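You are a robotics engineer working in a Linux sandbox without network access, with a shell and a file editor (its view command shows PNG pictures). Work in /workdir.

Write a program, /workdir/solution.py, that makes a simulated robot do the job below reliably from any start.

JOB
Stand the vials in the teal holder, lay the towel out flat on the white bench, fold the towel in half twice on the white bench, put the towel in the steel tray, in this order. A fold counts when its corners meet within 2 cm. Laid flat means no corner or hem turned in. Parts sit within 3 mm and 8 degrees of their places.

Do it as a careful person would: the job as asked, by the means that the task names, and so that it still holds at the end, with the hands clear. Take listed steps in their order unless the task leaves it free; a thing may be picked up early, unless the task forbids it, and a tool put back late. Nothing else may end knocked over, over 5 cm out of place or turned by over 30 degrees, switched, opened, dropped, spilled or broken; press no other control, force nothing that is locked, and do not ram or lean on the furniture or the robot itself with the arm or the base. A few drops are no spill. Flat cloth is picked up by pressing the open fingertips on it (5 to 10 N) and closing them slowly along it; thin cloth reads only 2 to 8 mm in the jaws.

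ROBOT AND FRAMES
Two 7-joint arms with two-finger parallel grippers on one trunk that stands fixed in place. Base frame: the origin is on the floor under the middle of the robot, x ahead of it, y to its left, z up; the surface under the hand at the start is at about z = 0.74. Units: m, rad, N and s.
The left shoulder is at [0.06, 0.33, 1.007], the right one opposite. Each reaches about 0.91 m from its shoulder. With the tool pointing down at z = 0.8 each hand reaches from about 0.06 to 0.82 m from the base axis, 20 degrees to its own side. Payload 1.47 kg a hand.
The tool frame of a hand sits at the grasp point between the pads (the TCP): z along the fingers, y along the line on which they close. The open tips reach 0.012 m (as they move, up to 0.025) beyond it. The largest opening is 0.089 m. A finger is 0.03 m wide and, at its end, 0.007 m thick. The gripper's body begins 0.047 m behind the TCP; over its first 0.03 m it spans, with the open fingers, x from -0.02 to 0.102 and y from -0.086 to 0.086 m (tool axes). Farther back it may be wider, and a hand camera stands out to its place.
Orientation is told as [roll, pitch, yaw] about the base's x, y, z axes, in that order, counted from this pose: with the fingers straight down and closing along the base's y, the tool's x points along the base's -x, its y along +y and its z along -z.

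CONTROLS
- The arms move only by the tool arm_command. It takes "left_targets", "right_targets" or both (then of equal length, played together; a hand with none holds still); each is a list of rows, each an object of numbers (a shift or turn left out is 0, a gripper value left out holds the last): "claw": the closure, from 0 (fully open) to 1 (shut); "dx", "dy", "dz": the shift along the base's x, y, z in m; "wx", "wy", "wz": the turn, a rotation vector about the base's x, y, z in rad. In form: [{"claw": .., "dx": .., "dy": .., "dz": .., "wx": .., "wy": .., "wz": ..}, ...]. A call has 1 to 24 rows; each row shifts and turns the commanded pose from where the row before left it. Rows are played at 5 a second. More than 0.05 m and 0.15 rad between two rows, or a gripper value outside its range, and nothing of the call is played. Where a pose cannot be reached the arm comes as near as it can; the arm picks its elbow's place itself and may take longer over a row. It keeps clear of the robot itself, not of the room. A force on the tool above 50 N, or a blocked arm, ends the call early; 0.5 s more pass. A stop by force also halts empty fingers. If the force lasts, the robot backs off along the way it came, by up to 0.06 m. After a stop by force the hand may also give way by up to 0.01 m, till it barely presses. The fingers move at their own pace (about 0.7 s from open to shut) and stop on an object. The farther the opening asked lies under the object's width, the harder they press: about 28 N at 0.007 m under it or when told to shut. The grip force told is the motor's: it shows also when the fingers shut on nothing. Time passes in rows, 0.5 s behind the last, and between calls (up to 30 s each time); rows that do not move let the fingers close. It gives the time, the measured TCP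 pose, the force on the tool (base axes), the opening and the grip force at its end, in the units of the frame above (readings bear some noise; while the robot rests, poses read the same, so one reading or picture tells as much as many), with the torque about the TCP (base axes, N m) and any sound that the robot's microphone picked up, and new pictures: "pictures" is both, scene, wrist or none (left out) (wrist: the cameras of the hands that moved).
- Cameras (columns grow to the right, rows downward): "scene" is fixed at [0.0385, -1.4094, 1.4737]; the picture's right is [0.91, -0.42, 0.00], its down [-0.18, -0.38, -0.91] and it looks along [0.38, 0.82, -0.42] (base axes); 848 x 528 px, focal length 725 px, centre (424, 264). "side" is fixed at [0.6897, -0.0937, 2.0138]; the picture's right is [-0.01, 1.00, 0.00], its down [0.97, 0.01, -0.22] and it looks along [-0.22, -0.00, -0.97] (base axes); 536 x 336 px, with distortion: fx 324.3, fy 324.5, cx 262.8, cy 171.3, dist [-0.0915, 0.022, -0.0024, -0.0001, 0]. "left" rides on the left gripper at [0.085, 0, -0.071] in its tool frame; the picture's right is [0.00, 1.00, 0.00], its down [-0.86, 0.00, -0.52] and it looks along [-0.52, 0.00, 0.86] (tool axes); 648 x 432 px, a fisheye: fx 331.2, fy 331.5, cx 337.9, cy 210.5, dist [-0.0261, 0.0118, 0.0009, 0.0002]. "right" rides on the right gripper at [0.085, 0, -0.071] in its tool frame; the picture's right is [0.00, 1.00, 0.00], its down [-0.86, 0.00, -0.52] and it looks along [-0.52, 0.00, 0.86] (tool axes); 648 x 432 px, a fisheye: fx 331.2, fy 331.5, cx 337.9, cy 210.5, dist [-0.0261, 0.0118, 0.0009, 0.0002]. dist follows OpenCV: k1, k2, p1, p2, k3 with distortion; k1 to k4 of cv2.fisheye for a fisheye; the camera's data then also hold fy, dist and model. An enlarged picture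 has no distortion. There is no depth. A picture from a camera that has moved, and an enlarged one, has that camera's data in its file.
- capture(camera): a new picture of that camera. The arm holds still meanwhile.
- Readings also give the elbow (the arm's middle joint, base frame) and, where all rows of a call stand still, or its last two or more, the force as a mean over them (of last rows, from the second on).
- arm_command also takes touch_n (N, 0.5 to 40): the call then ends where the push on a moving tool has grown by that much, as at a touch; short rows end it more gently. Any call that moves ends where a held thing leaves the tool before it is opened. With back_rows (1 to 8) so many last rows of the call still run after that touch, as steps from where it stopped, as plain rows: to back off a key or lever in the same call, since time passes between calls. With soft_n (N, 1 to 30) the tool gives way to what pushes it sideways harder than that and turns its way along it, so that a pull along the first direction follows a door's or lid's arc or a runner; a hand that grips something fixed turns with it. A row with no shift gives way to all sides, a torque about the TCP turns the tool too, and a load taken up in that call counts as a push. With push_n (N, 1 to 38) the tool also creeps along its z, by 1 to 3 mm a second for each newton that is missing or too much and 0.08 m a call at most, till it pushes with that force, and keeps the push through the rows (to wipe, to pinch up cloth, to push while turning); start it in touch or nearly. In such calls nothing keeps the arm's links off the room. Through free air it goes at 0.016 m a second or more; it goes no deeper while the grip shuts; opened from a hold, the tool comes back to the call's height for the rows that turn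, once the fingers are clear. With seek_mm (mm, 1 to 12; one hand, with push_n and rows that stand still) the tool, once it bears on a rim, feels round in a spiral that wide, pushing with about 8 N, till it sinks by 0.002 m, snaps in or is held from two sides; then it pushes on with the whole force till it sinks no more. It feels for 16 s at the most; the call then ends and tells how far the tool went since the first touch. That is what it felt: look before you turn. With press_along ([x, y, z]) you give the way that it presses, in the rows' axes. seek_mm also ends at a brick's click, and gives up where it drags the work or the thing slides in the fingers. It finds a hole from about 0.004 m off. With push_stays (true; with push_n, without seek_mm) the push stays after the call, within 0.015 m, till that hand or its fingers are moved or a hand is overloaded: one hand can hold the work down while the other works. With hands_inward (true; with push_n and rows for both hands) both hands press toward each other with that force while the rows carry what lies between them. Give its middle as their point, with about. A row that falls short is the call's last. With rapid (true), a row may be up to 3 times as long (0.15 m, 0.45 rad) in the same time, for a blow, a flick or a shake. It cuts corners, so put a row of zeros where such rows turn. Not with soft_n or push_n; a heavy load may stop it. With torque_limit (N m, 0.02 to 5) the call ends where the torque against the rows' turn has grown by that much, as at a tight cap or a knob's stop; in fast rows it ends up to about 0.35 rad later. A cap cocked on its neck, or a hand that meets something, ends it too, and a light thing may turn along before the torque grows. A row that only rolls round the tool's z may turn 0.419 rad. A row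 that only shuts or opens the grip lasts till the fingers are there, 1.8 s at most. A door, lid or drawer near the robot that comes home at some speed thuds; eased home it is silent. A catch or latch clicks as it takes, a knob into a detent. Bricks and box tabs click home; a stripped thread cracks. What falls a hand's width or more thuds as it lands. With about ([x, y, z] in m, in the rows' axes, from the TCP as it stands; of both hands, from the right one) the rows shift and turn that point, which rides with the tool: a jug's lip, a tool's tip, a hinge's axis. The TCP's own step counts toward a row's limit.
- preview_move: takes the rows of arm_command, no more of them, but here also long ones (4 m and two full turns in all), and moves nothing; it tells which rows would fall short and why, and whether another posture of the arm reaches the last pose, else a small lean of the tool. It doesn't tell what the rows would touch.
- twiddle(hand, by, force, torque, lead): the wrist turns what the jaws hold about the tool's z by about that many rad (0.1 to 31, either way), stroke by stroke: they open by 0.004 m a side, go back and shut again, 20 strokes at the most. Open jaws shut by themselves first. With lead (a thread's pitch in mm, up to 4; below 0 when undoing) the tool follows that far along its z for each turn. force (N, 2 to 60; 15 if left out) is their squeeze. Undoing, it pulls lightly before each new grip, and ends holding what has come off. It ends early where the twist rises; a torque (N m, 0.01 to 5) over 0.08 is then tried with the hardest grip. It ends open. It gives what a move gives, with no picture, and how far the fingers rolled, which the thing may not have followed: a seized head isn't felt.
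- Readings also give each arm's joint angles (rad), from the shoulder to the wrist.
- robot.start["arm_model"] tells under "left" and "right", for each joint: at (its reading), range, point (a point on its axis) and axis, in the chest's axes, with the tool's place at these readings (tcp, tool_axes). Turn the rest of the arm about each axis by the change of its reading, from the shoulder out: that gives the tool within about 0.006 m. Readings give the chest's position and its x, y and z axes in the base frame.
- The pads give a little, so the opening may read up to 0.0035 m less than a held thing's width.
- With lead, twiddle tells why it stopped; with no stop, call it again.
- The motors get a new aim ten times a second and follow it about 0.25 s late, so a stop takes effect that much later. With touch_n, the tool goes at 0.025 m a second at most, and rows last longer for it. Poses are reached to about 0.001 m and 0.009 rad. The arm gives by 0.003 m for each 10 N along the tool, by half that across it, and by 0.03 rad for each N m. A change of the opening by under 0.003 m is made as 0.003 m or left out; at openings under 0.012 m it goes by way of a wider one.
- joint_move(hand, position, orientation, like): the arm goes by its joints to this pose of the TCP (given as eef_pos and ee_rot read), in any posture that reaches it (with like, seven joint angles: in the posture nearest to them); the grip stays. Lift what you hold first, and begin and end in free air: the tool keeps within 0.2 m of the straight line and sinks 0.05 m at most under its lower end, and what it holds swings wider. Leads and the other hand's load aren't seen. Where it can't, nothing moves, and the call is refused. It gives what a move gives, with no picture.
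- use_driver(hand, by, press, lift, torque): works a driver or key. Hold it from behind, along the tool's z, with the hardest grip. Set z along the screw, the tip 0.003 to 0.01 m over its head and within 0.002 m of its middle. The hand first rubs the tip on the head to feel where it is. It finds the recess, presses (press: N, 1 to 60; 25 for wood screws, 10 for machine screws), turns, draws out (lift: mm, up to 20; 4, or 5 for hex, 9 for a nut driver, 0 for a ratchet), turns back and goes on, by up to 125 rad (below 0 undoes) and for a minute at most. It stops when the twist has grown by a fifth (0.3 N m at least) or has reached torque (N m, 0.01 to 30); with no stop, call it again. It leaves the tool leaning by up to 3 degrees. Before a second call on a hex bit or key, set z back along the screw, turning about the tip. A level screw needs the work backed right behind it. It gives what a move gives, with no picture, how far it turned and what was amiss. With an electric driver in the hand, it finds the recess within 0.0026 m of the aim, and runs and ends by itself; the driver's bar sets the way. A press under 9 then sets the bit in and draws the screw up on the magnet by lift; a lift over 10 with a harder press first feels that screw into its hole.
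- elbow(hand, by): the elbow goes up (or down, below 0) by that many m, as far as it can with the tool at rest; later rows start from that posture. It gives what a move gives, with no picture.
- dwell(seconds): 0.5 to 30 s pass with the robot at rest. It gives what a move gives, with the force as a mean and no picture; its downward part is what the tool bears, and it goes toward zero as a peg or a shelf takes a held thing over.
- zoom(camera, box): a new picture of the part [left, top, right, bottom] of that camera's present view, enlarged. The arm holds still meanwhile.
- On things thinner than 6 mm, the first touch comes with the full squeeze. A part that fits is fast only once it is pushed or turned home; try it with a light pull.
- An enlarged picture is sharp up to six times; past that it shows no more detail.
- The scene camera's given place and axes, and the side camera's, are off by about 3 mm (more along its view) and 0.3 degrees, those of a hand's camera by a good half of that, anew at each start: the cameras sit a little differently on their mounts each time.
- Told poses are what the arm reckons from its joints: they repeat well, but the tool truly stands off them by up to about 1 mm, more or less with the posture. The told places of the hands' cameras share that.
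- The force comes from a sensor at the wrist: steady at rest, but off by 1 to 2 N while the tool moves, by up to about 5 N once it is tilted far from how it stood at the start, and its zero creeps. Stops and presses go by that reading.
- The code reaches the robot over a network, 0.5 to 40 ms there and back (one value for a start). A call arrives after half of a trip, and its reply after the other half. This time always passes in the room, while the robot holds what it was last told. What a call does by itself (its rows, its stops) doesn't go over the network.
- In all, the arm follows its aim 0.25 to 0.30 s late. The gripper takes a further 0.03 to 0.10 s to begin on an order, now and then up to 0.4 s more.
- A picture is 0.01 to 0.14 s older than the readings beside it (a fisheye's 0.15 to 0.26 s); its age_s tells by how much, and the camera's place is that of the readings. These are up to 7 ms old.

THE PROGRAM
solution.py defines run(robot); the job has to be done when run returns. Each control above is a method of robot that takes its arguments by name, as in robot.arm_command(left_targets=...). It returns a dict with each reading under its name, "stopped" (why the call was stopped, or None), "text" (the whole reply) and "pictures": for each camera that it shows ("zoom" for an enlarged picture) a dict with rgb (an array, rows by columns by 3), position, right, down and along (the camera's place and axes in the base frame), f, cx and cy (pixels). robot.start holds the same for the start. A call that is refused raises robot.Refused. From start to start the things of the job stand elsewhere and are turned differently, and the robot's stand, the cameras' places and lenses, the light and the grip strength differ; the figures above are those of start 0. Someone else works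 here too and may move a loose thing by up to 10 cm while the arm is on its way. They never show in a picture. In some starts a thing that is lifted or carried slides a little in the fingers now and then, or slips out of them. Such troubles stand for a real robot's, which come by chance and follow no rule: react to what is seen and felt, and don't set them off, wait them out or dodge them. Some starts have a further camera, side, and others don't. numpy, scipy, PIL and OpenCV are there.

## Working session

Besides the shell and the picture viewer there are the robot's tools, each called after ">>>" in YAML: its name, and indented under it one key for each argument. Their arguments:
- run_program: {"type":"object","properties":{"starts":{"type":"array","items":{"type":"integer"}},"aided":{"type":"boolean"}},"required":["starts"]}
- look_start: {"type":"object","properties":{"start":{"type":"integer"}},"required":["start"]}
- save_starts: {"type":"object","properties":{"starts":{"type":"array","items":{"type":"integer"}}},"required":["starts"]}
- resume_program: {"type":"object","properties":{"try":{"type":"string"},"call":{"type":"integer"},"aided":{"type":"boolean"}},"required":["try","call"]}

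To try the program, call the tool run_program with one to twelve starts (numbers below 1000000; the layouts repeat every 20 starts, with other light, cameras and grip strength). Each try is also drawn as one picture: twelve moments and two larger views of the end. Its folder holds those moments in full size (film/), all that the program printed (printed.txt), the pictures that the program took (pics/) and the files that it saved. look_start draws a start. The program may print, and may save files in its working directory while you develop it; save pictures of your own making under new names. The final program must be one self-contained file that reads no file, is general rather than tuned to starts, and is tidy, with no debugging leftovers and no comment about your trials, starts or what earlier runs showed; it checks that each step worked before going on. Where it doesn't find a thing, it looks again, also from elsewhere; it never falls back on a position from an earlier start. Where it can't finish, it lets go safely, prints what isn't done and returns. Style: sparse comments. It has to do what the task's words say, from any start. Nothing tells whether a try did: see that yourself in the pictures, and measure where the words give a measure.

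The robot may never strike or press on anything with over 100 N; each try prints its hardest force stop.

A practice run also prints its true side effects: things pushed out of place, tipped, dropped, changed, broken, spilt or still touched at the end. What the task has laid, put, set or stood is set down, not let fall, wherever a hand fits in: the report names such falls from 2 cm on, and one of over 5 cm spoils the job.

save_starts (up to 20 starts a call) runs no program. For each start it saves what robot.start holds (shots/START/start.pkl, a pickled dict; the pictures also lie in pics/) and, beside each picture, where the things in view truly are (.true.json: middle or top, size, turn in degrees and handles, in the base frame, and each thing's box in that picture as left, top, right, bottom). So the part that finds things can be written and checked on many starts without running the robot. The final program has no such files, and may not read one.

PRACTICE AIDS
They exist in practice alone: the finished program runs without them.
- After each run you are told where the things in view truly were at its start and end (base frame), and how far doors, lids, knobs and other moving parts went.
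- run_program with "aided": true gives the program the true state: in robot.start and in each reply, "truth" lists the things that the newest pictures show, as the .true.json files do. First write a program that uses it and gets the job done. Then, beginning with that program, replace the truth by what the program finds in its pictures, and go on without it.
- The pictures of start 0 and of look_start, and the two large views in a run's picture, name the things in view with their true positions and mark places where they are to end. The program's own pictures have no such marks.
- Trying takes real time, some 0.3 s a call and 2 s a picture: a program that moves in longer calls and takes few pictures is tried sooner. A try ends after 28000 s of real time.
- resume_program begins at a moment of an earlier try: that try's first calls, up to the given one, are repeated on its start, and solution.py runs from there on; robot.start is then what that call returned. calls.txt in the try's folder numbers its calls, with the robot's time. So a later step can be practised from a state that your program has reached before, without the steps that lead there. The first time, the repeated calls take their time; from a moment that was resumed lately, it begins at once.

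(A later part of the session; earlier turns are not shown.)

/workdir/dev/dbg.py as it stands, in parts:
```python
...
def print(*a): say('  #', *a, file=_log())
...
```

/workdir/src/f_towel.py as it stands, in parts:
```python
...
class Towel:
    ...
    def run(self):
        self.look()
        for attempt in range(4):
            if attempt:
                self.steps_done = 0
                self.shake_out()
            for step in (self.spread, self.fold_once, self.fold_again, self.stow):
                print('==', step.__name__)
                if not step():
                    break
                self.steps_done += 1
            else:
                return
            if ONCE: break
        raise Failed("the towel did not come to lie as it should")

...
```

```bash
cd /workdir && cat src/e_job.py && cat dev/build.sh dev/dbg.py dev/main.py dev/main_towel.py dev/sum.py dev/log.sh dev/story.py dev/sheet.py dev/mock.py dev/lint.py
```

```text
class Bench:
    """What the hands' cameras have seen of the workplace."""

    LOOKOUTS = ((0.30, 0.22), (0.48, 0.16), (0.42, 0.45))

    def __init__(self, arms):
        self.arms = arms
        self.views = []
        self.holder = self.tray = self.rack = None

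    @staticmethod
    def lookout(hand, xy):
        p = at(xy, LOOK_Z)
        yaw = SIDE[hand] * max(0.0, SIDE[hand] * azimuth(hand, p) + 0.3)
        return Pose(p, yaw, -0.15 * along(yaw), 0.016)

    def surveys(self):
        """Yields both hands' views from one lookout after another."""
        for x, y in self.LOOKOUTS:
            self.arms.park({hand: self.lookout(hand, (x, SIDE[hand] * y)) for hand in HANDS})
            self.views = [self.arms.look(hand) for hand in HANDS]
            self.note_holder(self.views)
            yield self.views

    def stand_aside(self, hand):
        self.arms.park({hand: self.lookout(hand, (0.38, SIDE[hand] * 0.62))})

    def note_holder(self, views):
        found = {view: find_holder(view) for view in views}
        views = [view for view in views if found[view]]
        if views:
            view = steepest(views, found[views[0]].centre)
            self.holder, self.tray = found[view], find_tray(view, found[view], self.tray)
        return bool(views)


class Vials:
    """Takes the vials to the holder one by one."""

    OPEN = 0.036

    def __init__(self, arms, bench):
        self.arms, self.bench = arms, bench
        self.total = 0

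    def run(self):
        for _ in range(7):
            loose, holes, housed = self.take_stock()
            print('stock', loose, holes, housed)
            if not loose:
                if housed < max(self.total, 1):
                    raise Failed("a vial is nowhere to be seen")
                return
            if not holes:
                raise Failed("the holder has no free hole")
            loose.sort(key=lambda cap: norm(cap - self.bench.holder.centre))
            holes.sort(key=lambda hole: -norm(hole - loose[0]))
            hand = min(HANDS, key=lambda h: max(norm(p - shoulder(h)[:2]) for p in loose + holes))
            self.bench.stand_aside(OTHER[hand])
            for i, (cap, hole) in enumerate(zip(loose, holes)):
                foot_z = self.clear_height(cap, hole, loose[i + 1:] + self.housed)
                if not (self.pick(hand, cap, foot_z) and self.place(hand, hole, foot_z)):
                    break
        raise Failed("the vials would not all go into the holder")

    def take_stock(self):
        """The vials outside the holder, its free holes, and how many vials stand in it."""
        bench = self.bench
        for views in bench.surveys():
            if bench.holder is None:
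                continue
            seen = sorted(((norm(cap - view.origin[:2]), cap) for view in views for cap in find_caps(view)), key=lambda s: s[0])
            caps = []
            for _, cap in seen:
                if nearest(caps, cap, 0.03) is None:
                    caps.append(cap)
            loose = [cap for cap in caps if bench.holder.gap(cap) > -0.005]
            holes = find_holes(steepest(views, bench.holder.centre), bench.holder.centre)
            if bench.rack is None and loose:
                axis = box_round(loose).axis if len(loose) > 1 else along(np.pi / 2)
                bench.rack = Box(np.mean(loose, 0), axis, RACK_HALF)
            self.total = max(self.total, len(caps))
            if bool(loose) == bool(holes):
                break
        if bench.holder is None:
            raise Failed("the teal holder is nowhere to be seen")
        self.housed = [cap for cap in caps if bench.holder.gap(cap) <= -0.005]
        return loose, holes, len(caps) - len(loose)

    def clear_height(self, start, end, caps):
        """How high the vial's foot has to travel to pass over what is on the way."""
        way = Box((start + end) / 2, unit(end - start), np.array([norm(end - start) / 2, 0.03]))
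        cells = grid(*way, 0.005)
        towel = any(view.sample(view.green, cells, TRAY_RIM_Z).mean() > 0.003 for view in self.bench.views)
        return CAP_TOP_Z + 0.03 if towel or any(way.gap(cap) < 0 for cap in caps) else TRAY_RIM_Z + 0.012

    def pick(self, hand, cap, foot_z):
        arms = self.arms
        side = self.bench.rack.axis * np.sign(self.bench.rack.axis @ (cap - shoulder(hand)[:2]))
        yaw = yaw_for(hand, cap, side)
        for lean in np.arange(0.0, 0.6, 0.05)[:, None] * side:
            hover = tips_at(at(cap, CAP_TOP_Z + 0.05), yaw, lean, self.OPEN)
            if stretch(hand, hover) < STRETCH_LIMIT:
                break
        arms.go({hand: [hover._replace(p=hover.p - at(0.04 * side, -0.03)), hover, hover]})
        cap = nearest(find_caps(arms.look(hand)), cap, 0.02)
        print('cap', cap, lean)
        if cap is None:
            return False
        heights = (CAP_TOP_Z + 0.015, CAP_TOP_Z - CAP_GRIP)
        down = [tips_at(at(cap + 0.01 * lean, z), yaw, lean, 2 * CAP_RADIUS)._replace(width=self.OPEN) for z in heights]
        arms.sync([hand])
        arms.go({hand: down}, step=0.02)
        arms.go({hand: arms.shifted(hand, width=0.0)})
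        self.foot = arms.axes(hand).T @ (at(cap, CAP_TOP_Z - VIAL_LENGTH) - arms.position(hand)) * [1, 0, 1]
        self.home = cap
        if self.holding(hand):
            arms.go({hand: arms.shifted(hand, (foot_z - CAP_TOP_Z + VIAL_LENGTH) * UP)}, step=0.012)
        if not self.holding(hand):
            arms.go({hand: arms.shifted(hand, width=self.OPEN)})
            return False
        return True

    def holding(self, hand):
        return 0.008 < self.arms.width(hand) < 0.018

    def place(self, hand, hole, foot_z):
        arms, holder = self.arms, self.bench.holder
        held = arms.aim[hand]
        yaw = min((yaw_for(hand, hole, s * holder.axis) for s in (1, -1)), key=lambda y: abs(y - held.yaw))
        lean = norm(held.lean) * along(heading(held.lean) + yaw - held.yaw)

        def foot_at(xy, z):
            return Pose(at(xy, z) - tool_axes(yaw, lean) @ self.foot, yaw, lean)

        past = 0.02
        for _ in range(4):
            hover = foot_at(hole + past * along(yaw), foot_z)
            arms.rise(hover.p[2], [hand])
            arms.go({hand: [hover, hover]}, step=0.035)
            if not self.holding(hand):
                return False
            found = nearest(find_holes(arms.look(hand), hole, 0.13), hole)
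            print('hole', found)
            if found is not None and past > 0 and norm(found - hole) < 0.015:
                return self.insert(hand, foot_at(found, CAP_TOP_Z - VIAL_LENGTH))
            hole, past = (hole, -0.08) if found is None else (found, 0.02)
            foot_z = CAP_TOP_Z + 0.015
        raise Failed('moved')

    def insert(self, hand, seat):
        arms = self.arms

        def above(height):
            return seat._replace(p=seat.p + height * UP)

        arms.sync([hand])
        arms.go({hand: [above(arms.aim[hand].p[2] - seat.p[2]), above(0.03), above(0.03)]}, step=0.02)
        arms.sync([hand])
        for _ in range(3):
            arms.go({hand: [above(min(0.027, arms.aim[hand].p[2] - seat.p[2])), above(0.001)]}, step=0.003, touch_n=5.0)
            print('short', arms.position(hand) - seat.p)
            if arms.position(hand)[2] - seat.p[2] < 0.008:
                break
        else:
            arms.go({hand: [arms.aim[hand]] * 2}, push_n=6.0, seek_mm=5.0, press_along=[0, 0, -1])
        arms.go({hand: [arms.shifted(hand, width=self.OPEN), arms.shifted(hand, 0.06 * UP)]}, step=0.02)
        return True
#!/bin/bash
# build.sh [main file]  -> solution.py with the logging wrapper
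cd /workdir; cat src/[a-y]_*.py dev/dbg.py ${1:-dev/main.py} > solution.py; python3 dev/lint.py


import time as _time, json as _json
_L = []
def _log():
    if not _L: _L.append(open('log.txt', 'w', buffering=1))
    return _L[0]
say = print
def print(*a): say('  #', *a, file=_log())
class Spy:
    def __init__(s, robot):
        s._r = robot; s.start = robot.start; s.Refused = robot.Refused; s.n = 0; s.truth = robot.start.get('truth'); s.t0 = _time.time()
        if 'left_eef_pos' not in s.start:
            s.start = dict(s.start, **{k: v for k, v in robot.dwell(seconds=0.5).items() if k != 'pictures'}); s.n = 1
        s.log = _log(); s.pic = 0
    def towel(s):
        for t in s.truth or []:
            if t['name'] == 'towel': return t
    def corners(s): return np.array(s.towel()['own_corners'])
    def __getattr__(s, name):
        f = getattr(s._r, name)
        def g(**kw):
            t = _time.time(); r = f(**kw); s.n += 1
            if r.get('truth'): s.truth = r['truth']
            line = '%d %s %.0fs' % (s.n, name, _time.time() - t)
            if 'clock' in r:
                line += ' t=%.1f' % r['clock']
                for h in HANDS:
                    if h + '_targets' in kw or name != 'arm_command':
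                        line += ' %s n%d %s r%s F%s w%.4f j7 %.2f' % (h[0].upper(), len(kw.get(h + '_targets', [])), r[h + '_eef_pos'], [round(v, 2) for v in r[h + '_ee_rot']], r[h + '_force'], r[h + '_grip_width'], r[h + '_joint angles'][6])
                line += ' ' + str({k: v for k, v in kw.items() if 'targets' not in k} or '')
                extra = [l for l in r['text'].split('\n') if not l.startswith(('left_', 'right_', 'chest', 'clock', 'left joints', 'right joints', 'stops so far'))]
                if extra: line += ' !! ' + ' | '.join(extra)[:300]
            else:
                line += ' ' + str({k: v for k, v in kw.items() if 'targets' not in k})
                if name == 'preview_move': line += r['text'][:400]
            for c, p in (r.get('pictures') or {}).items():
                import pickle
                q = dict(p); q['png'] = cv2.imencode('.png', q.pop('rgb'))[1]
                pickle.dump(dict(pic=q, truth=r.get('truth')), open('p%03d_%s.pkl' % (s.n, c), 'wb'))
                tw = [t for t in r.get('truth') or [] if t['name'] == 'towel']
                if tw: line += ' %s open %s top %s' % (tw[0]['own_corners'], tw[0]['lies_open'], tw[0]['top_z'])
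            s.log.write(line.replace(', ', ',') + '\n')
            return r
        return g

CYCLES = 4; ONCE = True; VARIANT = 0; FOLD_LEAN = 0.4; SWEEP = 0.0; PEEK = ()
def note(t):
    tw = t.arms.robot.towel()
    if tw:
        c = np.array(tw['own_corners']); d = [norm(c[i] - c[j]) for i in range(4) for j in range(i)]
        print('  TRUE n%d open %.2f top %.3f' % (t.arms.robot.n, tw['lies_open'], tw['top_z']), tw['own_corners'], 'd', (np.sort(d) * 1000).round().astype(int).tolist())
_scene = []
def peek(t, what):
    if what not in PEEK: return
    a = t.arms
    if what in ('hang', 'lying'):
        if not _scene: _scene.append(View(a.robot.start['pictures']['scene']) if 'scene' in (a.robot.start.get('pictures') or {}) else a.look('scene'))
        v = _scene[0]; p = (a.tips('left') + a.tips('right')) / 2; p[2] = (p[2] + .74) / 2
        R = max(0.15, 0.6 * norm(a.tips('left') - a.tips('right')), p[2] - .7)
        if what == 'lying': p = at(t.cloth.box.centre, .75); R = t.cloth.box.half.max() * 1.25
        u = v.project(p); k = R * v.focal[0] / norm(p - v.origin)
        try: a.zoom('scene', [max(0, u[0] - 1.2 * k), max(0, u[1] - k), min(v.level.shape[1], u[0] + 1.2 * k), min(v.level.shape[0], u[1] + k)])
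        except a.robot.Refused: pass
    if 'end' in PEEK:
        if not _scene: _scene.append(a.look('scene'))
        u = _scene[0].project(a.tips('right') - [0, 0, 0.005]); a.zoom('scene', [u[0] - 24, u[1] - 24, u[0] + 24, u[1] + 24])
        a.zoom('right', [338 - 60, 255 - 70, 338 + 60, 255 + 50])
    elif what not in ('hang', 'lying'):
        for h in HANDS: a.zoom(h, [338 - 150, 255 - 150, 338 + 150, 255 + 50])
    print('  peek', what, a.robot.n, [a.width(h) for h in HANDS]); note(t)

def setup(robot, ox=0.0, oy=0.0):
    """For resumed tries: the known furniture by hand."""
    np.set_printoptions(precision=4, suppress=True, legacy='1.25')
    r = Spy(robot); a = Arms(r); b = Bench(a); o = np.array([ox, oy])
    b.holder = Box(o + [.284, -.415], along(np.pi / 2), HOLDER_HALF); b.tray = Box(o + [.427, -.415], along(0), np.full(2, TRAY_HALF)); b.rack = Box(o + [.261, .195], along(np.pi / 2), RACK_HALF)
    t = Towel.__new__(Towel); t.arms = a; t.bench = b; t.cloth = None; t.shunned = []; t.fingers = Fingers(a); t.steps_done = 0; t.held_hem = -AHEAD
    t.clutter = Box(o + [.543, -.105], along(0), np.array([.334, .489])).gap(PLAN) > 0
    return r, a, b, t

def run(robot):
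    np.set_printoptions(precision=4, suppress=True)
    r = Spy(robot); a = Arms(r); b = Bench(a)
    try:
        Vials(a, b).run()
    except Failed as e:
        print('FAILED', e)
    print('real', _time.time() - r.t0)

def run(robot):
    global HEM, DOUBLE_RIDGE, PEEK, VARIANT, FOLD_LEAN, FOLD_SLACK
    PEEK = ('hang', 'lying', 'lifted')
    np.set_printoptions(precision=4, suppress=True, legacy='1.25')
    h = int(np.asarray(robot.start['pictures']['scene']['rgb'], np.int64).sum())
    VARIANT = h % 3 + 1; FOLD_LEAN = h // 3 % 2; FOLD_SLACK = 0.025
    HEM = (HEM, HEM._replace(width=.038, bite=.042), HEM._replace(width=.036, bite=.032, tilt=.02))[h % 3]
    if FOLD_LEAN: DOUBLE_RIDGE = DOUBLE_RIDGE._replace(inset=.01, press=15.0)
    r = Spy(robot); a = Arms(r); b = Bench(a)
    print('VARIANT', VARIANT, 'lean', FOLD_LEAN)
    try:
        v = Vials(a, b); v.take_stock()
        Towel(a, b).run()
        print('DONE')
    except Failed as e:
        print('FAILED', e)
    except Exception:
        import traceback; print('FAILED crash', traceback.format_exc())
    print('real', _time.time() - r.t0)
# sum.py dirs : one line per run
import sys, re
for d in sys.argv[1:]:
    out = []; L = open(d + '/log.txt').read().split('\n'); last = ''
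    for l in L:
        l = l.strip()
        if not l.startswith('#'):
            if 'out of reach' in l: out.append('REACH@' + l.split()[0])
            elif 'left the tool' in l: out.append('lost@' + l.split()[0])
            elif re.search('force.*stop|stopped.* N', l) and 'touch' not in l: out.append('F@' + l.split()[0])
            continue
        l = l[2:].strip()
        if l.startswith('VARIANT'): out.append(l.replace('VARIANT ', 'V'))
        elif l.startswith('=='): out.append('|' + l[3:].replace('fold_', ''))
        elif l.startswith('cloth'): m = re.search(r'share (\S+).*missing \[(.*?)\]', l); last = '%.2f/m%d' % (float(m[1]), 1000 * max(map(float, m[2].split())))
        elif l.startswith('TRUE') and last:
            dd = eval(l.split(' d ')[1]); s = float(last[:4]); stage = [o for o in out if o[0] == '|']
            out.append(last + ('' if not stage or stage[-1] == '|spread' else '/D%d' % (dd[1] if s > 0.4 else dd[5]))); last = ''
        elif l.startswith('widths'): out.append('w' + ','.join('%.1f' % (1000 * w) for w in eval(l[7:])))
        elif l.startswith('take') and 'None' in l: out.append('unseen')
        elif l.startswith(('FAILED', 'DONE', 'NOTE')): out.append(l[:30].replace('NOTE ',''))
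        elif l.startswith('real'): out.append('%ds' % float(l[5:]))
    print(d.split('start')[-1] + ':', ' '.join(out))
#!/bin/bash
# log.sh pattern dirs...
p="$1"; shift
for d in "$@"; do echo "--- $d"; sed 's/ r\[[^]]*\]//g; s/ j7 [-0-9.]*//g; s/arm_command//; s/} \[\[0.*/}/; s/  */ /g' $d/log.txt | grep -E "$p" | cut -c1-${W:-220}; done
# story.py run-dirs : one row per run of plan-view mosaics at each two-camera look, with true corners
exec(open('/workdir/dev/lib.py').read())
import re, os
def plan_image(vs, centre=(0.53, 0.0), half=(0.3, 0.36), cell=0.003):
    g = grid(np.array(centre), along(0.0), half, cell); tot = 0; w = 1e-9
    for v in vs:
        c = v.sample(np.dstack([v.rgb, v.clear]), g, CLOTH_Z); n = (((g - v.origin[:2]) ** 2).sum(2) + 0.05) ** -8 * (c[..., 3] > 0.99)
        tot = tot + c[..., :3] * n[..., None]; w = w + n
    im = np.uint8(np.clip(255 * (tot / w[..., None] / 255) ** 0.75, 0, 255))[:, :, ::-1].copy()
    for t in vs[-1].truth or []:
        if t['name'] == 'towel':
            for i, p in enumerate(t['own_corners']):
                q = np.rint((p[:2] - g[0, 0]) / cell).astype(int); cv2.circle(im, (q[1], q[0]), 2, [(0,0,255),(255,0,0),(0,255,255),(255,0,255)][i], -1)
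    return im
def looks(d):
    fs = sorted(glob.glob(d + '/p*_left.pkl')); out = []
    for f in fs:
        n = int(re.search(r'p(\d+)_left', f).group(1)); g = '%s/p%03d_right.pkl' % (d, n + 1)
        if os.path.exists(g) and pickle.load(open(f, 'rb'))['pic']['position'][2] > 1.1: out.append((n, f, g))
    return out
if __name__ == '__main__':
    skip = int(os.environ.get('SKIP', 1)); cols = int(os.environ.get('COLS', 8)); ims = []; names = []
    for d in sys.argv[1:]:
        L = looks(d)[skip:][:int(os.environ.get('MAX', 99))]
        for n, f, g in L:
            vs = [lv(f), lv(g)]; c = find_towel(vs)
            ims.append(plan_image(vs, c.box.centre if c else (0.5, 0), (0.24, 0.28), 0.56 / (1920 // cols))); names.append(d.split('start')[-1] + ':%d' % (n + 1))
        while len(ims) % cols and not os.environ.get('PACK'): ims.append(np.zeros((9, 90, 3), np.uint8)); names.append('')
    sheet('/workdir/view/s.png', ims, cols, 1920 // cols, names)
import sys, cv2, pickle, numpy as np
def loadpic(f):
    d=pickle.load(open(f,'rb'))
    if 'png' in d['pic']: d['pic']['rgb']=cv2.imdecode(d['pic'].pop('png'),1)
    return d
def load(f):
    if f.endswith('.pkl'):
        return np.uint8(255*(loadpic(f)['pic']['rgb'][:,:,::-1]/255.)**0.65).copy()
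    return cv2.imread(f)
def sheet(out, ims, cols=3, w=560, names=None):
    cells=[]
    for i,im in enumerate(ims):
        s=w/im.shape[1]; im=cv2.resize(im,None,fx=s,fy=s,interpolation=cv2.INTER_AREA)[:, :w]
        if names: cv2.putText(im,names[i],(4,16),0,0.5,(0,0,255),1)
        cells.append(im)
    rows=[]
    for i in range(0,len(cells),cols):
        cs=cells[i:i+cols]; h=max(c.shape[0] for c in cs)
        row=np.zeros((h,w*cols,3),np.uint8)
        for j,c in enumerate(cs): row[:c.shape[0],j*w:j*w+c.shape[1]]=c
        rows.append(row)
    cv2.imwrite(out,np.vstack(rows))
if __name__=='__main__':
    cols=int(sys.argv[1]); w=int(sys.argv[2]); fs=sys.argv[3:]
    sheet('/workdir/view/s.png',[load(f) for f in fs],cols,w,[f.split('/')[-1][:-4] for f in fs])
# kinematic mock with a painted towel, for catching crashes
import sys, pickle, os; sys.path.insert(0, '/workdir'); os.chdir('/tmp')
from solution import *
import solution as S
class Mock:
    class Refused(Exception): pass
    def __init__(s, n, drop=None):
        s.start = pickle.load(open('/workdir/shots/%d/start.pkl' % n, 'rb')); s.s = {k: v for k, v in s.start.items() if k not in ('pictures', 'truth')}
        s.o = np.array({0: (0, 0), 1: (0, .1), 4: (.1, 0), 11: (.15, .05), 19: (.05, .15)}[n]); s.n = 0; s.drop = drop
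        s.shape = np.array([[.423, .067], [.6, .195], [.496, .336], [.42, .19]]) + s.o; s.stage = 0; s.high = False; s.maxlean = 0
    def reply(s): return dict(s.s, stopped=None, text='', pictures={})
    def dwell(s, **k): return s.reply()
    def joint_move(s, hand, position, orientation, like):
        s.s[hand + '_eef_pos'] = position; s.s[hand + '_ee_rot'] = orientation; s.s[hand + '_joint angles'] = list(like); return s.reply()
    def arm_command(s, **k):
        s.n += 1
        for h in HANDS:
            rows = k.get(h + '_targets', []); assert len(rows) <= 24
            for r in rows:
                d = np.array([r['dx'], r['dy'], r['dz']]); w = np.array([r['wx'], r['wy'], r['wz']])
                assert norm(d) <= .05 and (norm(w) <= .15 or norm(d) < 1e-9), (d, w)
                p0 = np.array(s.s[h + '_eef_pos']); p = p0 + d; s.s[h + '_eef_pos'] = p.tolist()
                s.s[h + '_ee_rot'] = (Rotation.from_rotvec(w) * Rotation.from_euler('xyz', s.s[h + '_ee_rot'])).as_euler('xyz').tolist()
                j = list(s.s[h + '_joint angles']); j[6] += SIDE[h] * (w[2] - azimuth(h, p) + azimuth(h, p0)); s.s[h + '_joint angles'] = j
                if 'claw' in r:
                    was = s.s[h + '_grip_width']; s.s[h + '_grip_width'] = max(0.004, (1 - r['claw']) * .089)
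                    if was < .005 and r['claw'] < 1 and s.high and p[2] < .8: s.next(); s.high = False
                if s.s[h + '_grip_width'] == .004 and p[2] > .85: s.high = True
                s.s[h + '_force'] = [0, 0, 8.0 * (p[2] < .769)]
        if s.drop and s.n >= s.drop and s.high: s.s['left_grip_width'] = 0.0; s.drop = None; s.stage = -1
        return s.reply()
    def next(s):
        s.stage += 1; c = np.array([max(.5, .4 + s.o[0]), s.o[1] - .08]); R = lambda c, a, b: Box(c, along(0.02), np.array([a, b])).corners()
        s.shape = [c + np.array([[-.15, -.15], [.04, -.04], [.15, .15], [-.04, .04]]), c + np.array([[.13, -.24], [.13, .24], [-.14, 0]]), R(c, .179, .179), R(c, .179, .09), R(c, .09, .09), R(s.o + [.427, -.415], .09, .09)][min(s.stage, 5)]
    def capture(s, camera):
        p = dict(s.start['pictures'][camera])
        if camera in HANDS:
            R = Rotation.from_euler('xyz', s.s[camera + '_ee_rot']).as_matrix() @ FINGERS_DOWN
            p.update(position=s.s[camera + '_eef_pos'] + R @ [.085, 0, -.071], right=R @ [0, 1, 0], down=R @ unit([-.86, 0, -.52]), along=R @ unit([-.52, 0, .86]))
            v = View(p); im = np.full((432, 648, 3), 200, np.uint8)
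            for poly, z, col in ((s.shape, .742, (50, 125, 100)), (Box(s.o + [.284, -.415], along(np.pi / 2), HOLDER_HALF).corners(), .763, (70, 150, 165)), (Box(s.o + [.284, -.415], along(np.pi / 2), HOLDER_HALF).corners(), .745, (70, 150, 165))):
                q = np.concatenate([np.linspace(a, b, 30) for a, b in zip(poly, np.roll(poly, -1, 0))])
                cv2.fillPoly(im, [np.int32(np.clip(v.project(np.c_[q, np.full(len(q), z)]), -2000, 2000) * 16)], col, shift=4)
            p['rgb'] = im
        return dict(pictures={camera: p})
    def zoom(s, **k): return dict(pictures={'zoom': s.start['pictures']['scene']})
def towel(n, drop=None, variant=1):
    m = Mock(n, drop); S.VARIANT = variant; S.ONCE = False
    r, a, b, t = setup(m, *m.o); t.cloth = None
    try: t.run(); say(n, drop, 'done', m.n)
    except Failed as e: say(n, drop, 'failed', e)
if __name__ == '__main__':
    for n, d, v in ((0, None, 0), (11, None, 1), (4, None, 2), (19, 10, 1), (1, 60, 1)): towel(n, d, v)
# undefined globals, unknown method names, unused definitions
import sys, dis, builtins, re, types; sys.path.insert(0, '/workdir'); sys.dont_write_bytecode = True
import solution
src = open('/workdir/solution.py').read()
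def walk(c):
    for i in dis.get_instructions(c):
        if i.opname == 'LOAD_GLOBAL' and not hasattr(solution, i.argval) and not hasattr(builtins, i.argval): print('UNDEFINED', i.argval, c.co_name)
    for k in c.co_consts:
        if isinstance(k, types.CodeType): walk(k)
walk(compile(src, 's', 'exec'))
for n in set(re.findall(r'(?:self|arms|bench|fingers|cloth)\.(\w+)', src)):
    if not re.search(r'def %s\b|\.%s\b[^=\n]*=|"[^"\n]*\b%s\b' % (n, n, n), src): print('UNKNOWN attr', n)
for n in re.findall(r'^\s*def (\w+)', src, re.M) + re.findall(r'^([A-Z_]+) =', src, re.M):
    if len(re.findall(r'\b%s\b' % n, src)) < 2 and not n.startswith('__') and n not in ('setup',): print('unused', n)
```

```bash
cd /workdir && python3 dev/sum.py runs/028_* ; cat dev/lib.py; nproc; free -g | head -2; du -sh runs
```

```text
200: V3 lean 0 0.23/m9 |spread w2.7,2.0 0.52/m55 w2.7,2.7 0.96/m8 stroke 0.98/m7 |once w2.7,2.7 0.49/m5/D9 |again w4.7,3.1 0.26/m6/D11 |stow w5.1,3.9 0.25/m5/D13 DONE 1032s
201: V1 lean 0 0.22/m10 |spread w1.9,2.4 0.46/m64 w2.4,2.9 0.46/m88 w3.6,3.6 0.43/m63 w3.6,7.2 0.42/m52 FAILED the towel did not come  639s
202: V3 lean 0 0.23/m11 |spread w4.4,2.3 0.56/m47 w3.9,2.9 0.82/m22 w2.9,2.1 0.94/m9 stroke 0.89/m12 stroke 0.94/m4 stroke 0.94/m4 w2.9,2.9 0.95/m10 stroke 0.93/m5 stroke 0.90/m12 stroke 0.96/m5 |once w2.9,2.9 0.47/m9/D32 FAILED the towel did not come  1150s
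204: V2 lean 1 0.23/m10 |spread w2.4,0.0 0.24/m19 w4.8,3.3 0.38/m113 0.39/m106 w3.9,3.6 0.38/m41 w2.4,3.9 0.52/m38 FAILED the towel did not come  630s
205: V3 lean 0 0.23/m10 |spread w2.9,2.1 0.58/m87 w2.9,2.9 0.97/m6 |once w2.9,2.9 0.50/m6/D8 |again w4.7,4.7 0.26/m6/D19 |stow w5.1,4.4 0.25/m3/D18 DONE 964s
206: V3 lean 1 0.23/m9 |spread w2.7,1.9 0.63/m58 w3.2,2.7 0.95/m10 stroke 0.93/m10 stroke 0.94/m9 stroke 0.92/m4 w2.7,2.4 0.94/m6 stroke 0.89/m6 stroke 0.92/m4 stroke 0.93/m3 stroke 0.94/m3 w2.7,2.7 0.94/m10 stroke 0.89/m5 stroke 0.89/m6 stroke 0.89/m5 stroke 0.95/m2 |once w2.7,2.4 0.46/m9/D34 FAILED the towel did not come  1416s
207: V3 lean 1 0.22/m11 |spread w2.7,2.5 0.63/m54 w2.7,2.7 0.95/m8 |once w3.2,2.5 0.49/m4/D11 |again w2.7,2.7 0.27/m11/D133 FAILED the towel did not come  751s
211: V1 lean 0 0.24/m21 |spread w3.5,1.9 0.62/m76 0.62/m51 w1.9,0.0 0.63/m54 w2.6,2.6 0.96/m8 |once w2.9,2.9 REACH@98 0.48/m5/D7 |again w3.8,4.5 0.25/m7/D14 |stow lost@136 w3.8,4.5 0.25/m4/D13 DONE 1128s
215: V1 lean 1 0.24/m16 |spread w2.7,0.5 0.24/m14 w5.3,2.5 0.36/m51 0.37/m53 w4.0,4.0 0.41/m90 w4.7,10.5 0.40/m67 0.41/m81 FAILED the towel did not come  674s
219: V3 lean 1 0.24/m17 |spread w2.9,2.3 0.62/m51 w2.9,2.9 0.95/m4 w2.9,2.9 0.97/m6 |once w2.9,2.3 0.50/m3/D5 |again w3.6,5.7 0.26/m7/D16 |stow w3.6,4.4 0.26/m6/D13 DONE 1191s
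223: V3 lean 1 0.23/m10 |spread w2.0,2.4 0.53/m74 0.52/m112 w2.9,2.4 0.94/m3 w2.9,2.0 0.97/m7 |once w2.9,2.9 0.49/m4/D10 |again w4.8,4.4 0.25/m7/D17 |stow w4.0,4.0 0.25/m5/D11 DONE 1172s
228: V3 lean 1 0.23/m8 |spread w2.3,2.0 0.55/m133 w2.3,2.0 0.97/m6 |once w2.9,2.9 0.50/m3/D6 |again w2.3,4.9 0.26/m24/D93 FAILED the towel did not come  794s
import sys, glob, pickle
sys.path.insert(0, '/workdir/dev')
from sheet import loadpic, sheet
for _f in sorted(glob.glob('/workdir/src/*.py')):
    exec(compile(open(_f).read(), _f, 'exec'))
def lv(f):
    d = loadpic(f); v = View(d['pic']); v.rgb = d['pic']['rgb']; v.truth = d.get('truth'); return v
def maskim(v):
    im = v.rgb[:, :, ::-1].copy() // 2
    for m, c in ((v.grey, (160, 160, 160)), (~v.clear, (0, 0, 90)), (v.green, (0, 255, 0)), (v.teal, (255, 255, 0)), (v.purple, (255, 0, 255))):
        im[m] = c
    return im
2
               total        used        free      shared  buff/cache   available
Mem:               3           0           3           0           0           3
2.1G	runs
```

```bash
cd /workdir && cp src/f_towel.py dev/f_towel_v2.txt && COLS=6 MAX=6 python3 dev/story.py runs/028_start201 runs/028_start204 runs/028_start215 runs/028_start205
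```

```text
(no output)
```

View /workdir/view/s.png

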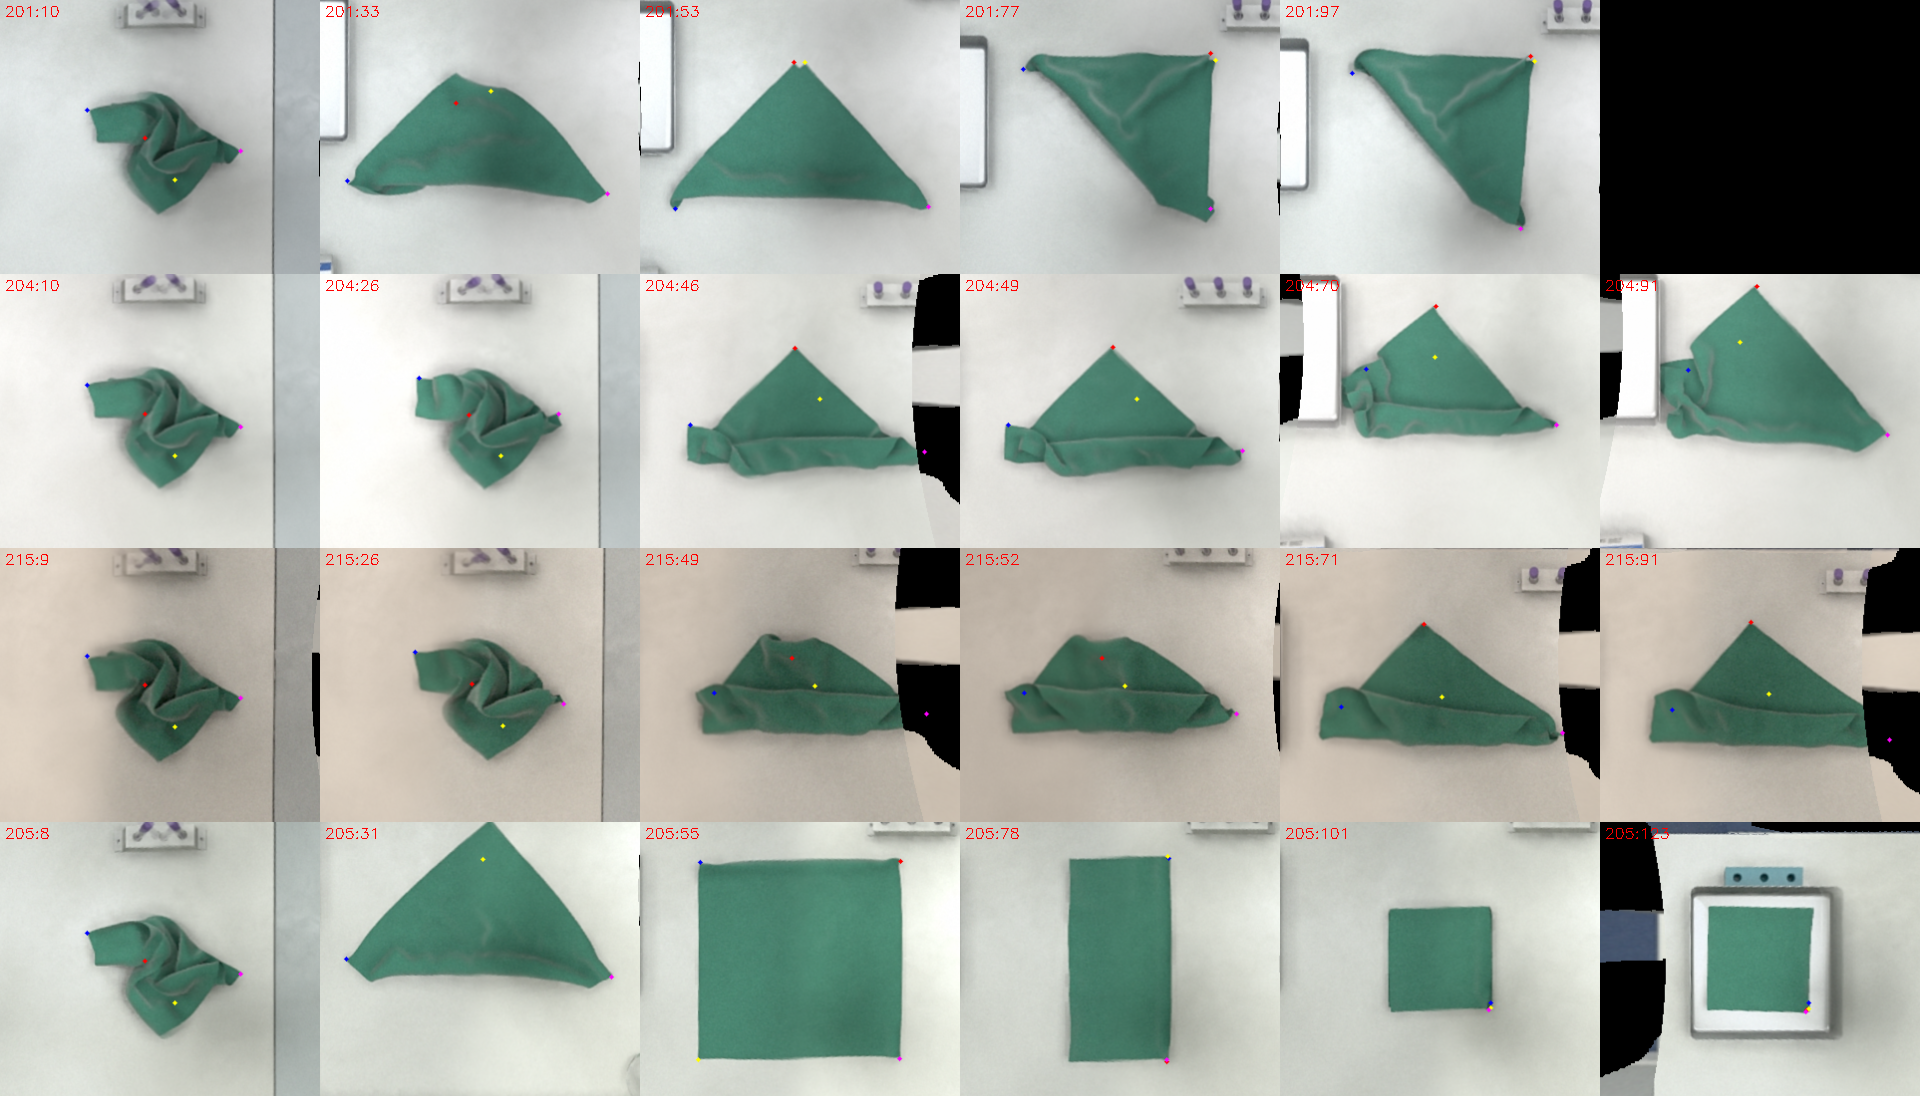

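```bash
cd /workdir && cat > dev/packs.py <<'E'
# packs.py dirs : outline measures against true corner offsets for folded states
import sys, re, numpy as np
for d in sys.argv[1:]:
    stage = ''; last = None; w = ''
    try: L = open(d + '/log.txt').read().split('\n')
    except OSError: continue
    for l in L:
        l = l.strip()[2:].strip()
        if l.startswith('=='): stage = l[3:]
        elif l.startswith('widths'): w = ','.join('%.1f' % (1000 * x) for x in eval(l[7:]))
        elif l.startswith('cloth'): last = l
        elif l.startswith('TRUE') and last:
            m = re.search(r'ragged (\S+) sides \[(.*?)\] missing \[(.*?)\]', last); last = None
            if not m or stage not in sys.argv[0] + __import__('os').environ.get('ST', 'fold_again stow'): continue
            s = np.array(m[2].split(), float) * 1000; ms = np.array(m[3].split(), float) * 1000
            c = np.array(eval(re.search(r'\[\[.*?\]\]', l)[0])) * 1000; dd = eval(l.split(' d ')[1])
            if s.max() > (400 if stage == 'fold_once' else 230): continue
            print(d.split('/')[-1].replace('_start', ':'), stage[-5:], 'w', w, 'sides', s.round().astype(int), 'rag %d' % (1000 * float(m[1])), 'miss %d' % ms.max(), 'D', dd[:2] if stage == 'fold_once' else dd[5], '' if stage == 'fold_once' else (c - np.r_[c[:, :2].mean(0), c[:, 2].min()]).round().astype(int).T.tolist())
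E
python3 dev/packs.py runs/02[2-8]_*
```

```text
022:0  w  sides [184 180 182 180] rag 2 miss 8 D 16 [[4, -10, 2, 6], [-3, -2, 4, 1], [6, 0, 0, 1]]
022:0  w  sides [179 180 182 181] rag 2 miss 2 D 12 [[4, -4, -4, 4], [-4, 0, 2, 2], [8, 0, 1, 0]]
024:0  w  sides [185 180 181 179] rag 2 miss 8 D 16 [[4, -10, 2, 6], [-3, -2, 4, 1], [6, 0, 0, 1]]
024:0  w  sides [180 179 181 179] rag 2 miss 6 D 26 [[5, -14, 2, 7], [-1, -8, 0, 8], [2, 1, 0, 0]]
026:120  w  sides [160 129 217 173] rag 29 miss 9 D 279 [[-12, -62, 62, 12], [-30, -131, 23, 138], [0, 9, 0, 0]]
026:121  w  sides [166 129 224 178] rag 28 miss 10 D 279 [[-12, -62, 62, 12], [-30, -131, 23, 138], [0, 9, 0, 0]]
026:122  w  sides [166 133 224 178] rag 28 miss 12 D 279 [[-12, -62, 62, 12], [-30, -131, 23, 138], [0, 9, 0, 0]]
026:124  w  sides [157 129 216 175] rag 28 miss 10 D 279 [[-12, -62, 62, 12], [-30, -131, 23, 138], [0, 9, 0, 0]]
026:125  w  sides [160 132 216 176] rag 29 miss 9 D 279 [[-12, -62, 62, 12], [-30, -131, 23, 138], [0, 9, 0, 0]]
026:125 again w 4.1,3.6 sides [188 187 185 179] rag 9 miss 12 D 45 [[9, -31, 7, 14], [6, 2, -8, 2], [0, 0, 1, 2]]
026:125 stow w 4.1,2.8 sides [187 189 188 181] rag 13 miss 14 D 45 [[10, -30, 4, 15], [6, 0, -8, 2], [0, 0, 1, 2]]
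026:125 stow w 4.1,2.8 sides [187 190 187 180] rag 13 miss 15 D 44 [[10, -29, 4, 15], [6, -1, -8, 4], [0, 0, 0, 2]]
026:125 stow w 4.3,2.4 sides [188 192 188 179] rag 14 miss 14 D 44 [[10, -29, 3, 15], [6, -2, -8, 4], [0, 0, 0, 2]]
026:125 stow w 3.6,2.8 sides [180 187 192 187] rag 14 miss 15 D 45 [[11, -29, 3, 16], [6, -2, -8, 4], [0, 0, 1, 2]]
026:126  w  sides [150 133 207 173] rag 29 miss 8 D 279 [[-12, -62, 62, 12], [-30, -131, 23, 138], [0, 9, 0, 0]]
026:127  w  sides [164 128 223 176] rag 29 miss 10 D 279 [[-12, -62, 62, 12], [-30, -131, 23, 138], [0, 9, 0, 0]]
026:127 again w 4.0,3.6 sides [181 180 187 181] rag 4 miss 10 D 40 [[10, -28, 6, 12], [1, 0, -6, 4], [0, 0, 0, 2]]
026:127 stow w 3.6,2.9 sides [178 192 201 182] rag 3 miss 27 D 41 [[14, -24, -6, 16], [6, 2, -16, 8], [1, 0, 0, 4]]
026:127 stow w 3.6,2.9 sides [182 187 197 183] rag 17 miss 24 D 42 [[16, -24, -8, 16], [7, 2, -19, 10], [1, 0, 0, 4]]
026:127 stow w 4.0,3.6 sides [192 177 199 187] rag 24 miss 22 D 57 [[18, -30, -7, 20], [4, 22, -30, 5], [0, 0, 0, 2]]
026:131  w  sides [174 122 222 191] rag 29 miss 19 D 279 [[-12, -62, 62, 12], [-30, -131, 23, 138], [0, 9, 0, 0]]
026:131 again w 5.2,4.0 sides [177 172 189 186] rag 4 miss 9 D 26 [[4, 5, 0, -8], [8, -12, -6, 11], [5, 0, 5, 0]]
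026:131 stow w 2.0,4.8 sides [178 177 192 191] rag 7 miss 16 D 30 [[6, 4, -5, -5], [9, -15, -7, 14], [8, 0, 6, 2]]
026:131 stow w 2.0,4.0 sides [176 179 195 191] rag 10 miss 18 D 32 [[8, 4, -8, -4], [10, -16, -8, 14], [8, 0, 5, 2]]
026:131 stow w 2.8,4.4 sides [178 181 195 193] rag 11 miss 17 D 33 [[8, 4, -7, -4], [9, -17, -7, 15], [8, 0, 5, 1]]
026:131 stow w 2.8,4.0 sides [182 186 194 191] rag 14 miss 18 D 34 [[8, 4, -10, -3], [10, -17, -8, 16], [8, 0, 5, 1]]
026:135  w  sides [177 119 224 192] rag 28 miss 20 D 279 [[-12, -62, 62, 12], [-30, -131, 23, 138], [0, 9, 0, 0]]
026:139  w  sides [178 122 229 186] rag 30 miss 17 D 279 [[-12, -62, 62, 12], [-30, -131, 23, 138], [0, 9, 0, 0]]
026:144  w  sides [160 133 220 178] rag 27 miss 10 D 279 [[-12, -62, 62, 12], [-30, -131, 23, 138], [0, 9, 0, 0]]
026:148  w  sides [163 125 216 171] rag 29 miss 9 D 279 [[-12, -62, 62, 12], [-30, -131, 23, 138], [0, 9, 0, 0]]
026:148 again w 3.9,5.6 sides [180 177 184 181] rag 2 miss 12 D 22 [[8, -13, -1, 7], [5, -2, -7, 3], [0, 0, 3, 3]]
026:148 stow w 4.5,2.8 sides [185 180 184 183] rag 2 miss 11 D 22 [[8, -12, -4, 8], [6, -2, -9, 4], [0, 0, 3, 4]]
026:148 stow w 4.5,2.5 sides [191 184 182 182] rag 3 miss 15 D 24 [[10, -10, -6, 8], [7, -2, -11, 5], [0, 0, 1, 5]]
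026:148 stow w 4.5,2.8 sides [181 180 192 184] rag 2 miss 17 D 24 [[9, -11, -7, 8], [7, -2, -11, 5], [1, 0, 1, 5]]
026:148 stow w 4.8,2.5 sides [182 180 192 183] rag 2 miss 16 D 25 [[10, -10, -7, 8], [8, -2, -12, 6], [1, 0, 1, 5]]
027:160  w  sides [168 126 220 172] rag 30 miss 8 D 279 [[-12, -62, 62, 12], [-30, -131, 23, 138], [0, 9, 0, 0]]
027:160 again w 4.8,5.3 sides [185 184 182 179] rag 2 miss 8 D 14 [[4, -8, 0, 5], [0, 0, -1, 2], [0, 2, 11, 7]]
027:160 stow w 4.0,5.3 sides [177 185 185 180] rag 2 miss 6 D 22 [[3, -13, 3, 8], [-1, 1, -3, 4], [0, 2, 12, 7]]
027:161  w  sides [165 127 224 177] rag 28 miss 10 D 279 [[-12, -62, 62, 12], [-30, -131, 23, 138], [0, 9, 0, 0]]
027:162  w  sides [168 123 220 178] rag 27 miss 12 D 279 [[-12, -62, 62, 12], [-30, -131, 23, 138], [0, 9, 0, 0]]
027:162 again w 11.2,3.6 sides [174 166 185 183] rag 8 miss 9 D 103 [[-16, -32, 14, 34], [42, -16, -56, 30], [0, 0, 0, 0]]
027:162 stow w 2.0,2.8 sides [188 163 190 179] rag 17 miss 20 D 157 [[-5, -24, -15, 43], [59, -10, -97, 48], [0, 1, 8, 0]]
027:164  w  sides [154 136 214 177] rag 28 miss 11 D 279 [[-12, -62, 62, 12], [-30, -131, 23, 138], [0, 9, 0, 0]]
027:164 again w 3.7,4.7 sides [180 182 184 183] rag 2 miss 8 D 13 [[-1, 5, 4, -7], [-1, 0, 2, -2], [6, 3, 1, 0]]
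027:164 stow w 4.0,4.7 sides [181 180 181 181] rag 2 miss 5 D 15 [[0, 7, 1, -8], [-3, 1, 2, 1], [6, 3, 1, 0]]
027:165  w  sides [161 131 216 174] rag 30 miss 10 D 279 [[-12, -62, 62, 12], [-30, -131, 23, 138], [0, 9, 0, 0]]
027:166  w  sides [152 133 211 174] rag 29 miss 9 D 279 [[-12, -62, 62, 12], [-30, -131, 23, 138], [0, 9, 0, 0]]
027:167  w  sides [172 121 220 179] rag 25 miss 13 D 279 [[-12, -62, 62, 12], [-30, -131, 23, 138], [0, 9, 0, 0]]
027:171  w  sides [175 120 224 190] rag 28 miss 20 D 279 [[-12, -62, 62, 12], [-30, -131, 23, 138], [0, 9, 0, 0]]
027:175  w  sides [173 126 224 188] rag 32 miss 17 D 279 [[-12, -62, 62, 12], [-30, -131, 23, 138], [0, 9, 0, 0]]
027:179  w  sides [177 121 229 188] rag 29 miss 19 D 279 [[-12, -62, 62, 12], [-30, -131, 23, 138], [0, 9, 0, 0]]
027:184  w  sides [155 132 214 174] rag 28 miss 8 D 279 [[-12, -62, 62, 12], [-30, -131, 23, 138], [0, 9, 0, 0]]
027:188  w  sides [167 126 221 172] rag 30 miss 8 D 279 [[-12, -62, 62, 12], [-30, -131, 23, 138], [0, 9, 0, 0]]
028:200  w  sides [162 130 217 172] rag 30 miss 9 D 279 [[-12, -62, 62, 12], [-30, -131, 23, 138], [0, 9, 0, 0]]
028:200 again w 4.7,3.1 sides [179 183 184 181] rag 5 miss 6 D 11 [[-4, 2, 5, -4], [4, -2, 2, -4], [0, 0, 2, 4]]
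028:200 stow w 5.1,3.9 sides [180 178 180 179] rag 2 miss 5 D 13 [[-4, 2, 6, -6], [5, 1, -1, -4], [0, 0, 2, 4]]
028:201  w  sides [163 128 220 176] rag 29 miss 10 D 279 [[-12, -62, 62, 12], [-30, -131, 23, 138], [0, 9, 0, 0]]
028:202  w  sides [166 126 222 177] rag 29 miss 11 D 279 [[-12, -62, 62, 12], [-30, -131, 23, 138], [0, 9, 0, 0]]
028:204  w  sides [151 134 210 175] rag 28 miss 10 D 279 [[-12, -62, 62, 12], [-30, -131, 23, 138], [0, 9, 0, 0]]
028:205  w  sides [160 131 214 175] rag 29 miss 10 D 279 [[-12, -62, 62, 12], [-30, -131, 23, 138], [0, 9, 0, 0]]
028:205 again w 4.7,4.7 sides [182 184 180 184] rag 2 miss 6 D 19 [[4, -8, 1, 4], [-2, 2, 2, -2], [14, 0, 1, 8]]
028:205 stow w 5.1,4.4 sides [180 177 182 180] rag 2 miss 3 D 18 [[3, -10, 1, 6], [-1, 3, 2, -3], [13, 1, 0, 8]]
028:206  w  sides [160 127 219 171] rag 28 miss 9 D 279 [[-12, -62, 62, 12], [-30, -131, 23, 138], [0, 9, 0, 0]]
028:207  w  sides [170 123 224 177] rag 28 miss 11 D 279 [[-12, -62, 62, 12], [-30, -131, 23, 138], [0, 9, 0, 0]]
028:207 again w 2.7,2.7 sides [176 179 213 178] rag 16 miss 11 D 133 [[0, -42, 16, 26], [56, -70, -24, 39], [7, 0, 13, 0]]
028:211  w  sides [177 117 224 193] rag 28 miss 21 D 279 [[-12, -62, 62, 12], [-30, -131, 23, 138], [0, 9, 0, 0]]
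028:211 again w 3.8,4.5 sides [181 179 185 179] rag 2 miss 7 D 14 [[-7, 1, 4, 3], [-5, 3, -1, 4], [3, 8, 5, 0]]
028:211 stow w 3.8,4.5 sides [174 181 180 179] rag 3 miss 4 D 13 [[-6, 0, 4, 2], [2, 0, -4, 2], [0, 7, 4, 0]]
028:215  w  sides [172 128 225 187] rag 29 miss 16 D 279 [[-12, -62, 62, 12], [-30, -131, 23, 138], [0, 9, 0, 0]]
028:219 again w 3.6,5.7 sides [179 182 188 184] rag 2 miss 7 D 16 [[1, -8, 3, 5], [0, -4, 2, 3], [0, 0, 7, 5]]
028:219 stow w 3.6,4.4 sides [183 180 185 180] rag 2 miss 6 D 13 [[1, -7, 2, 4], [0, 0, -1, 1], [1, 0, 6, 6]]
028:223  w  sides [163 126 220 176] rag 27 miss 10 D 279 [[-12, -62, 62, 12], [-30, -131, 23, 138], [0, 9, 0, 0]]
028:223 again w 4.8,4.4 sides [180 181 184 177] rag 2 miss 7 D 17 [[1, -9, 4, 3], [0, -4, 3, 0], [5, 0, 8, 8]]
028:223 stow w 4.0,4.0 sides [181 177 177 182] rag 2 miss 5 D 11 [[0, -4, 4, 2], [-2, 0, 0, 2], [5, 0, 7, 6]]
028:228  w  sides [167 125 220 170] rag 29 miss 8 D 279 [[-12, -62, 62, 12], [-30, -131, 23, 138], [0, 9, 0, 0]]
028:228 again w 2.3,4.9 sides [180 169 207 188] rag 30 miss 24 D 93 [[27, 2, -34, 5], [41, 22, -29, -35], [3, 0, 0, 0]]
```

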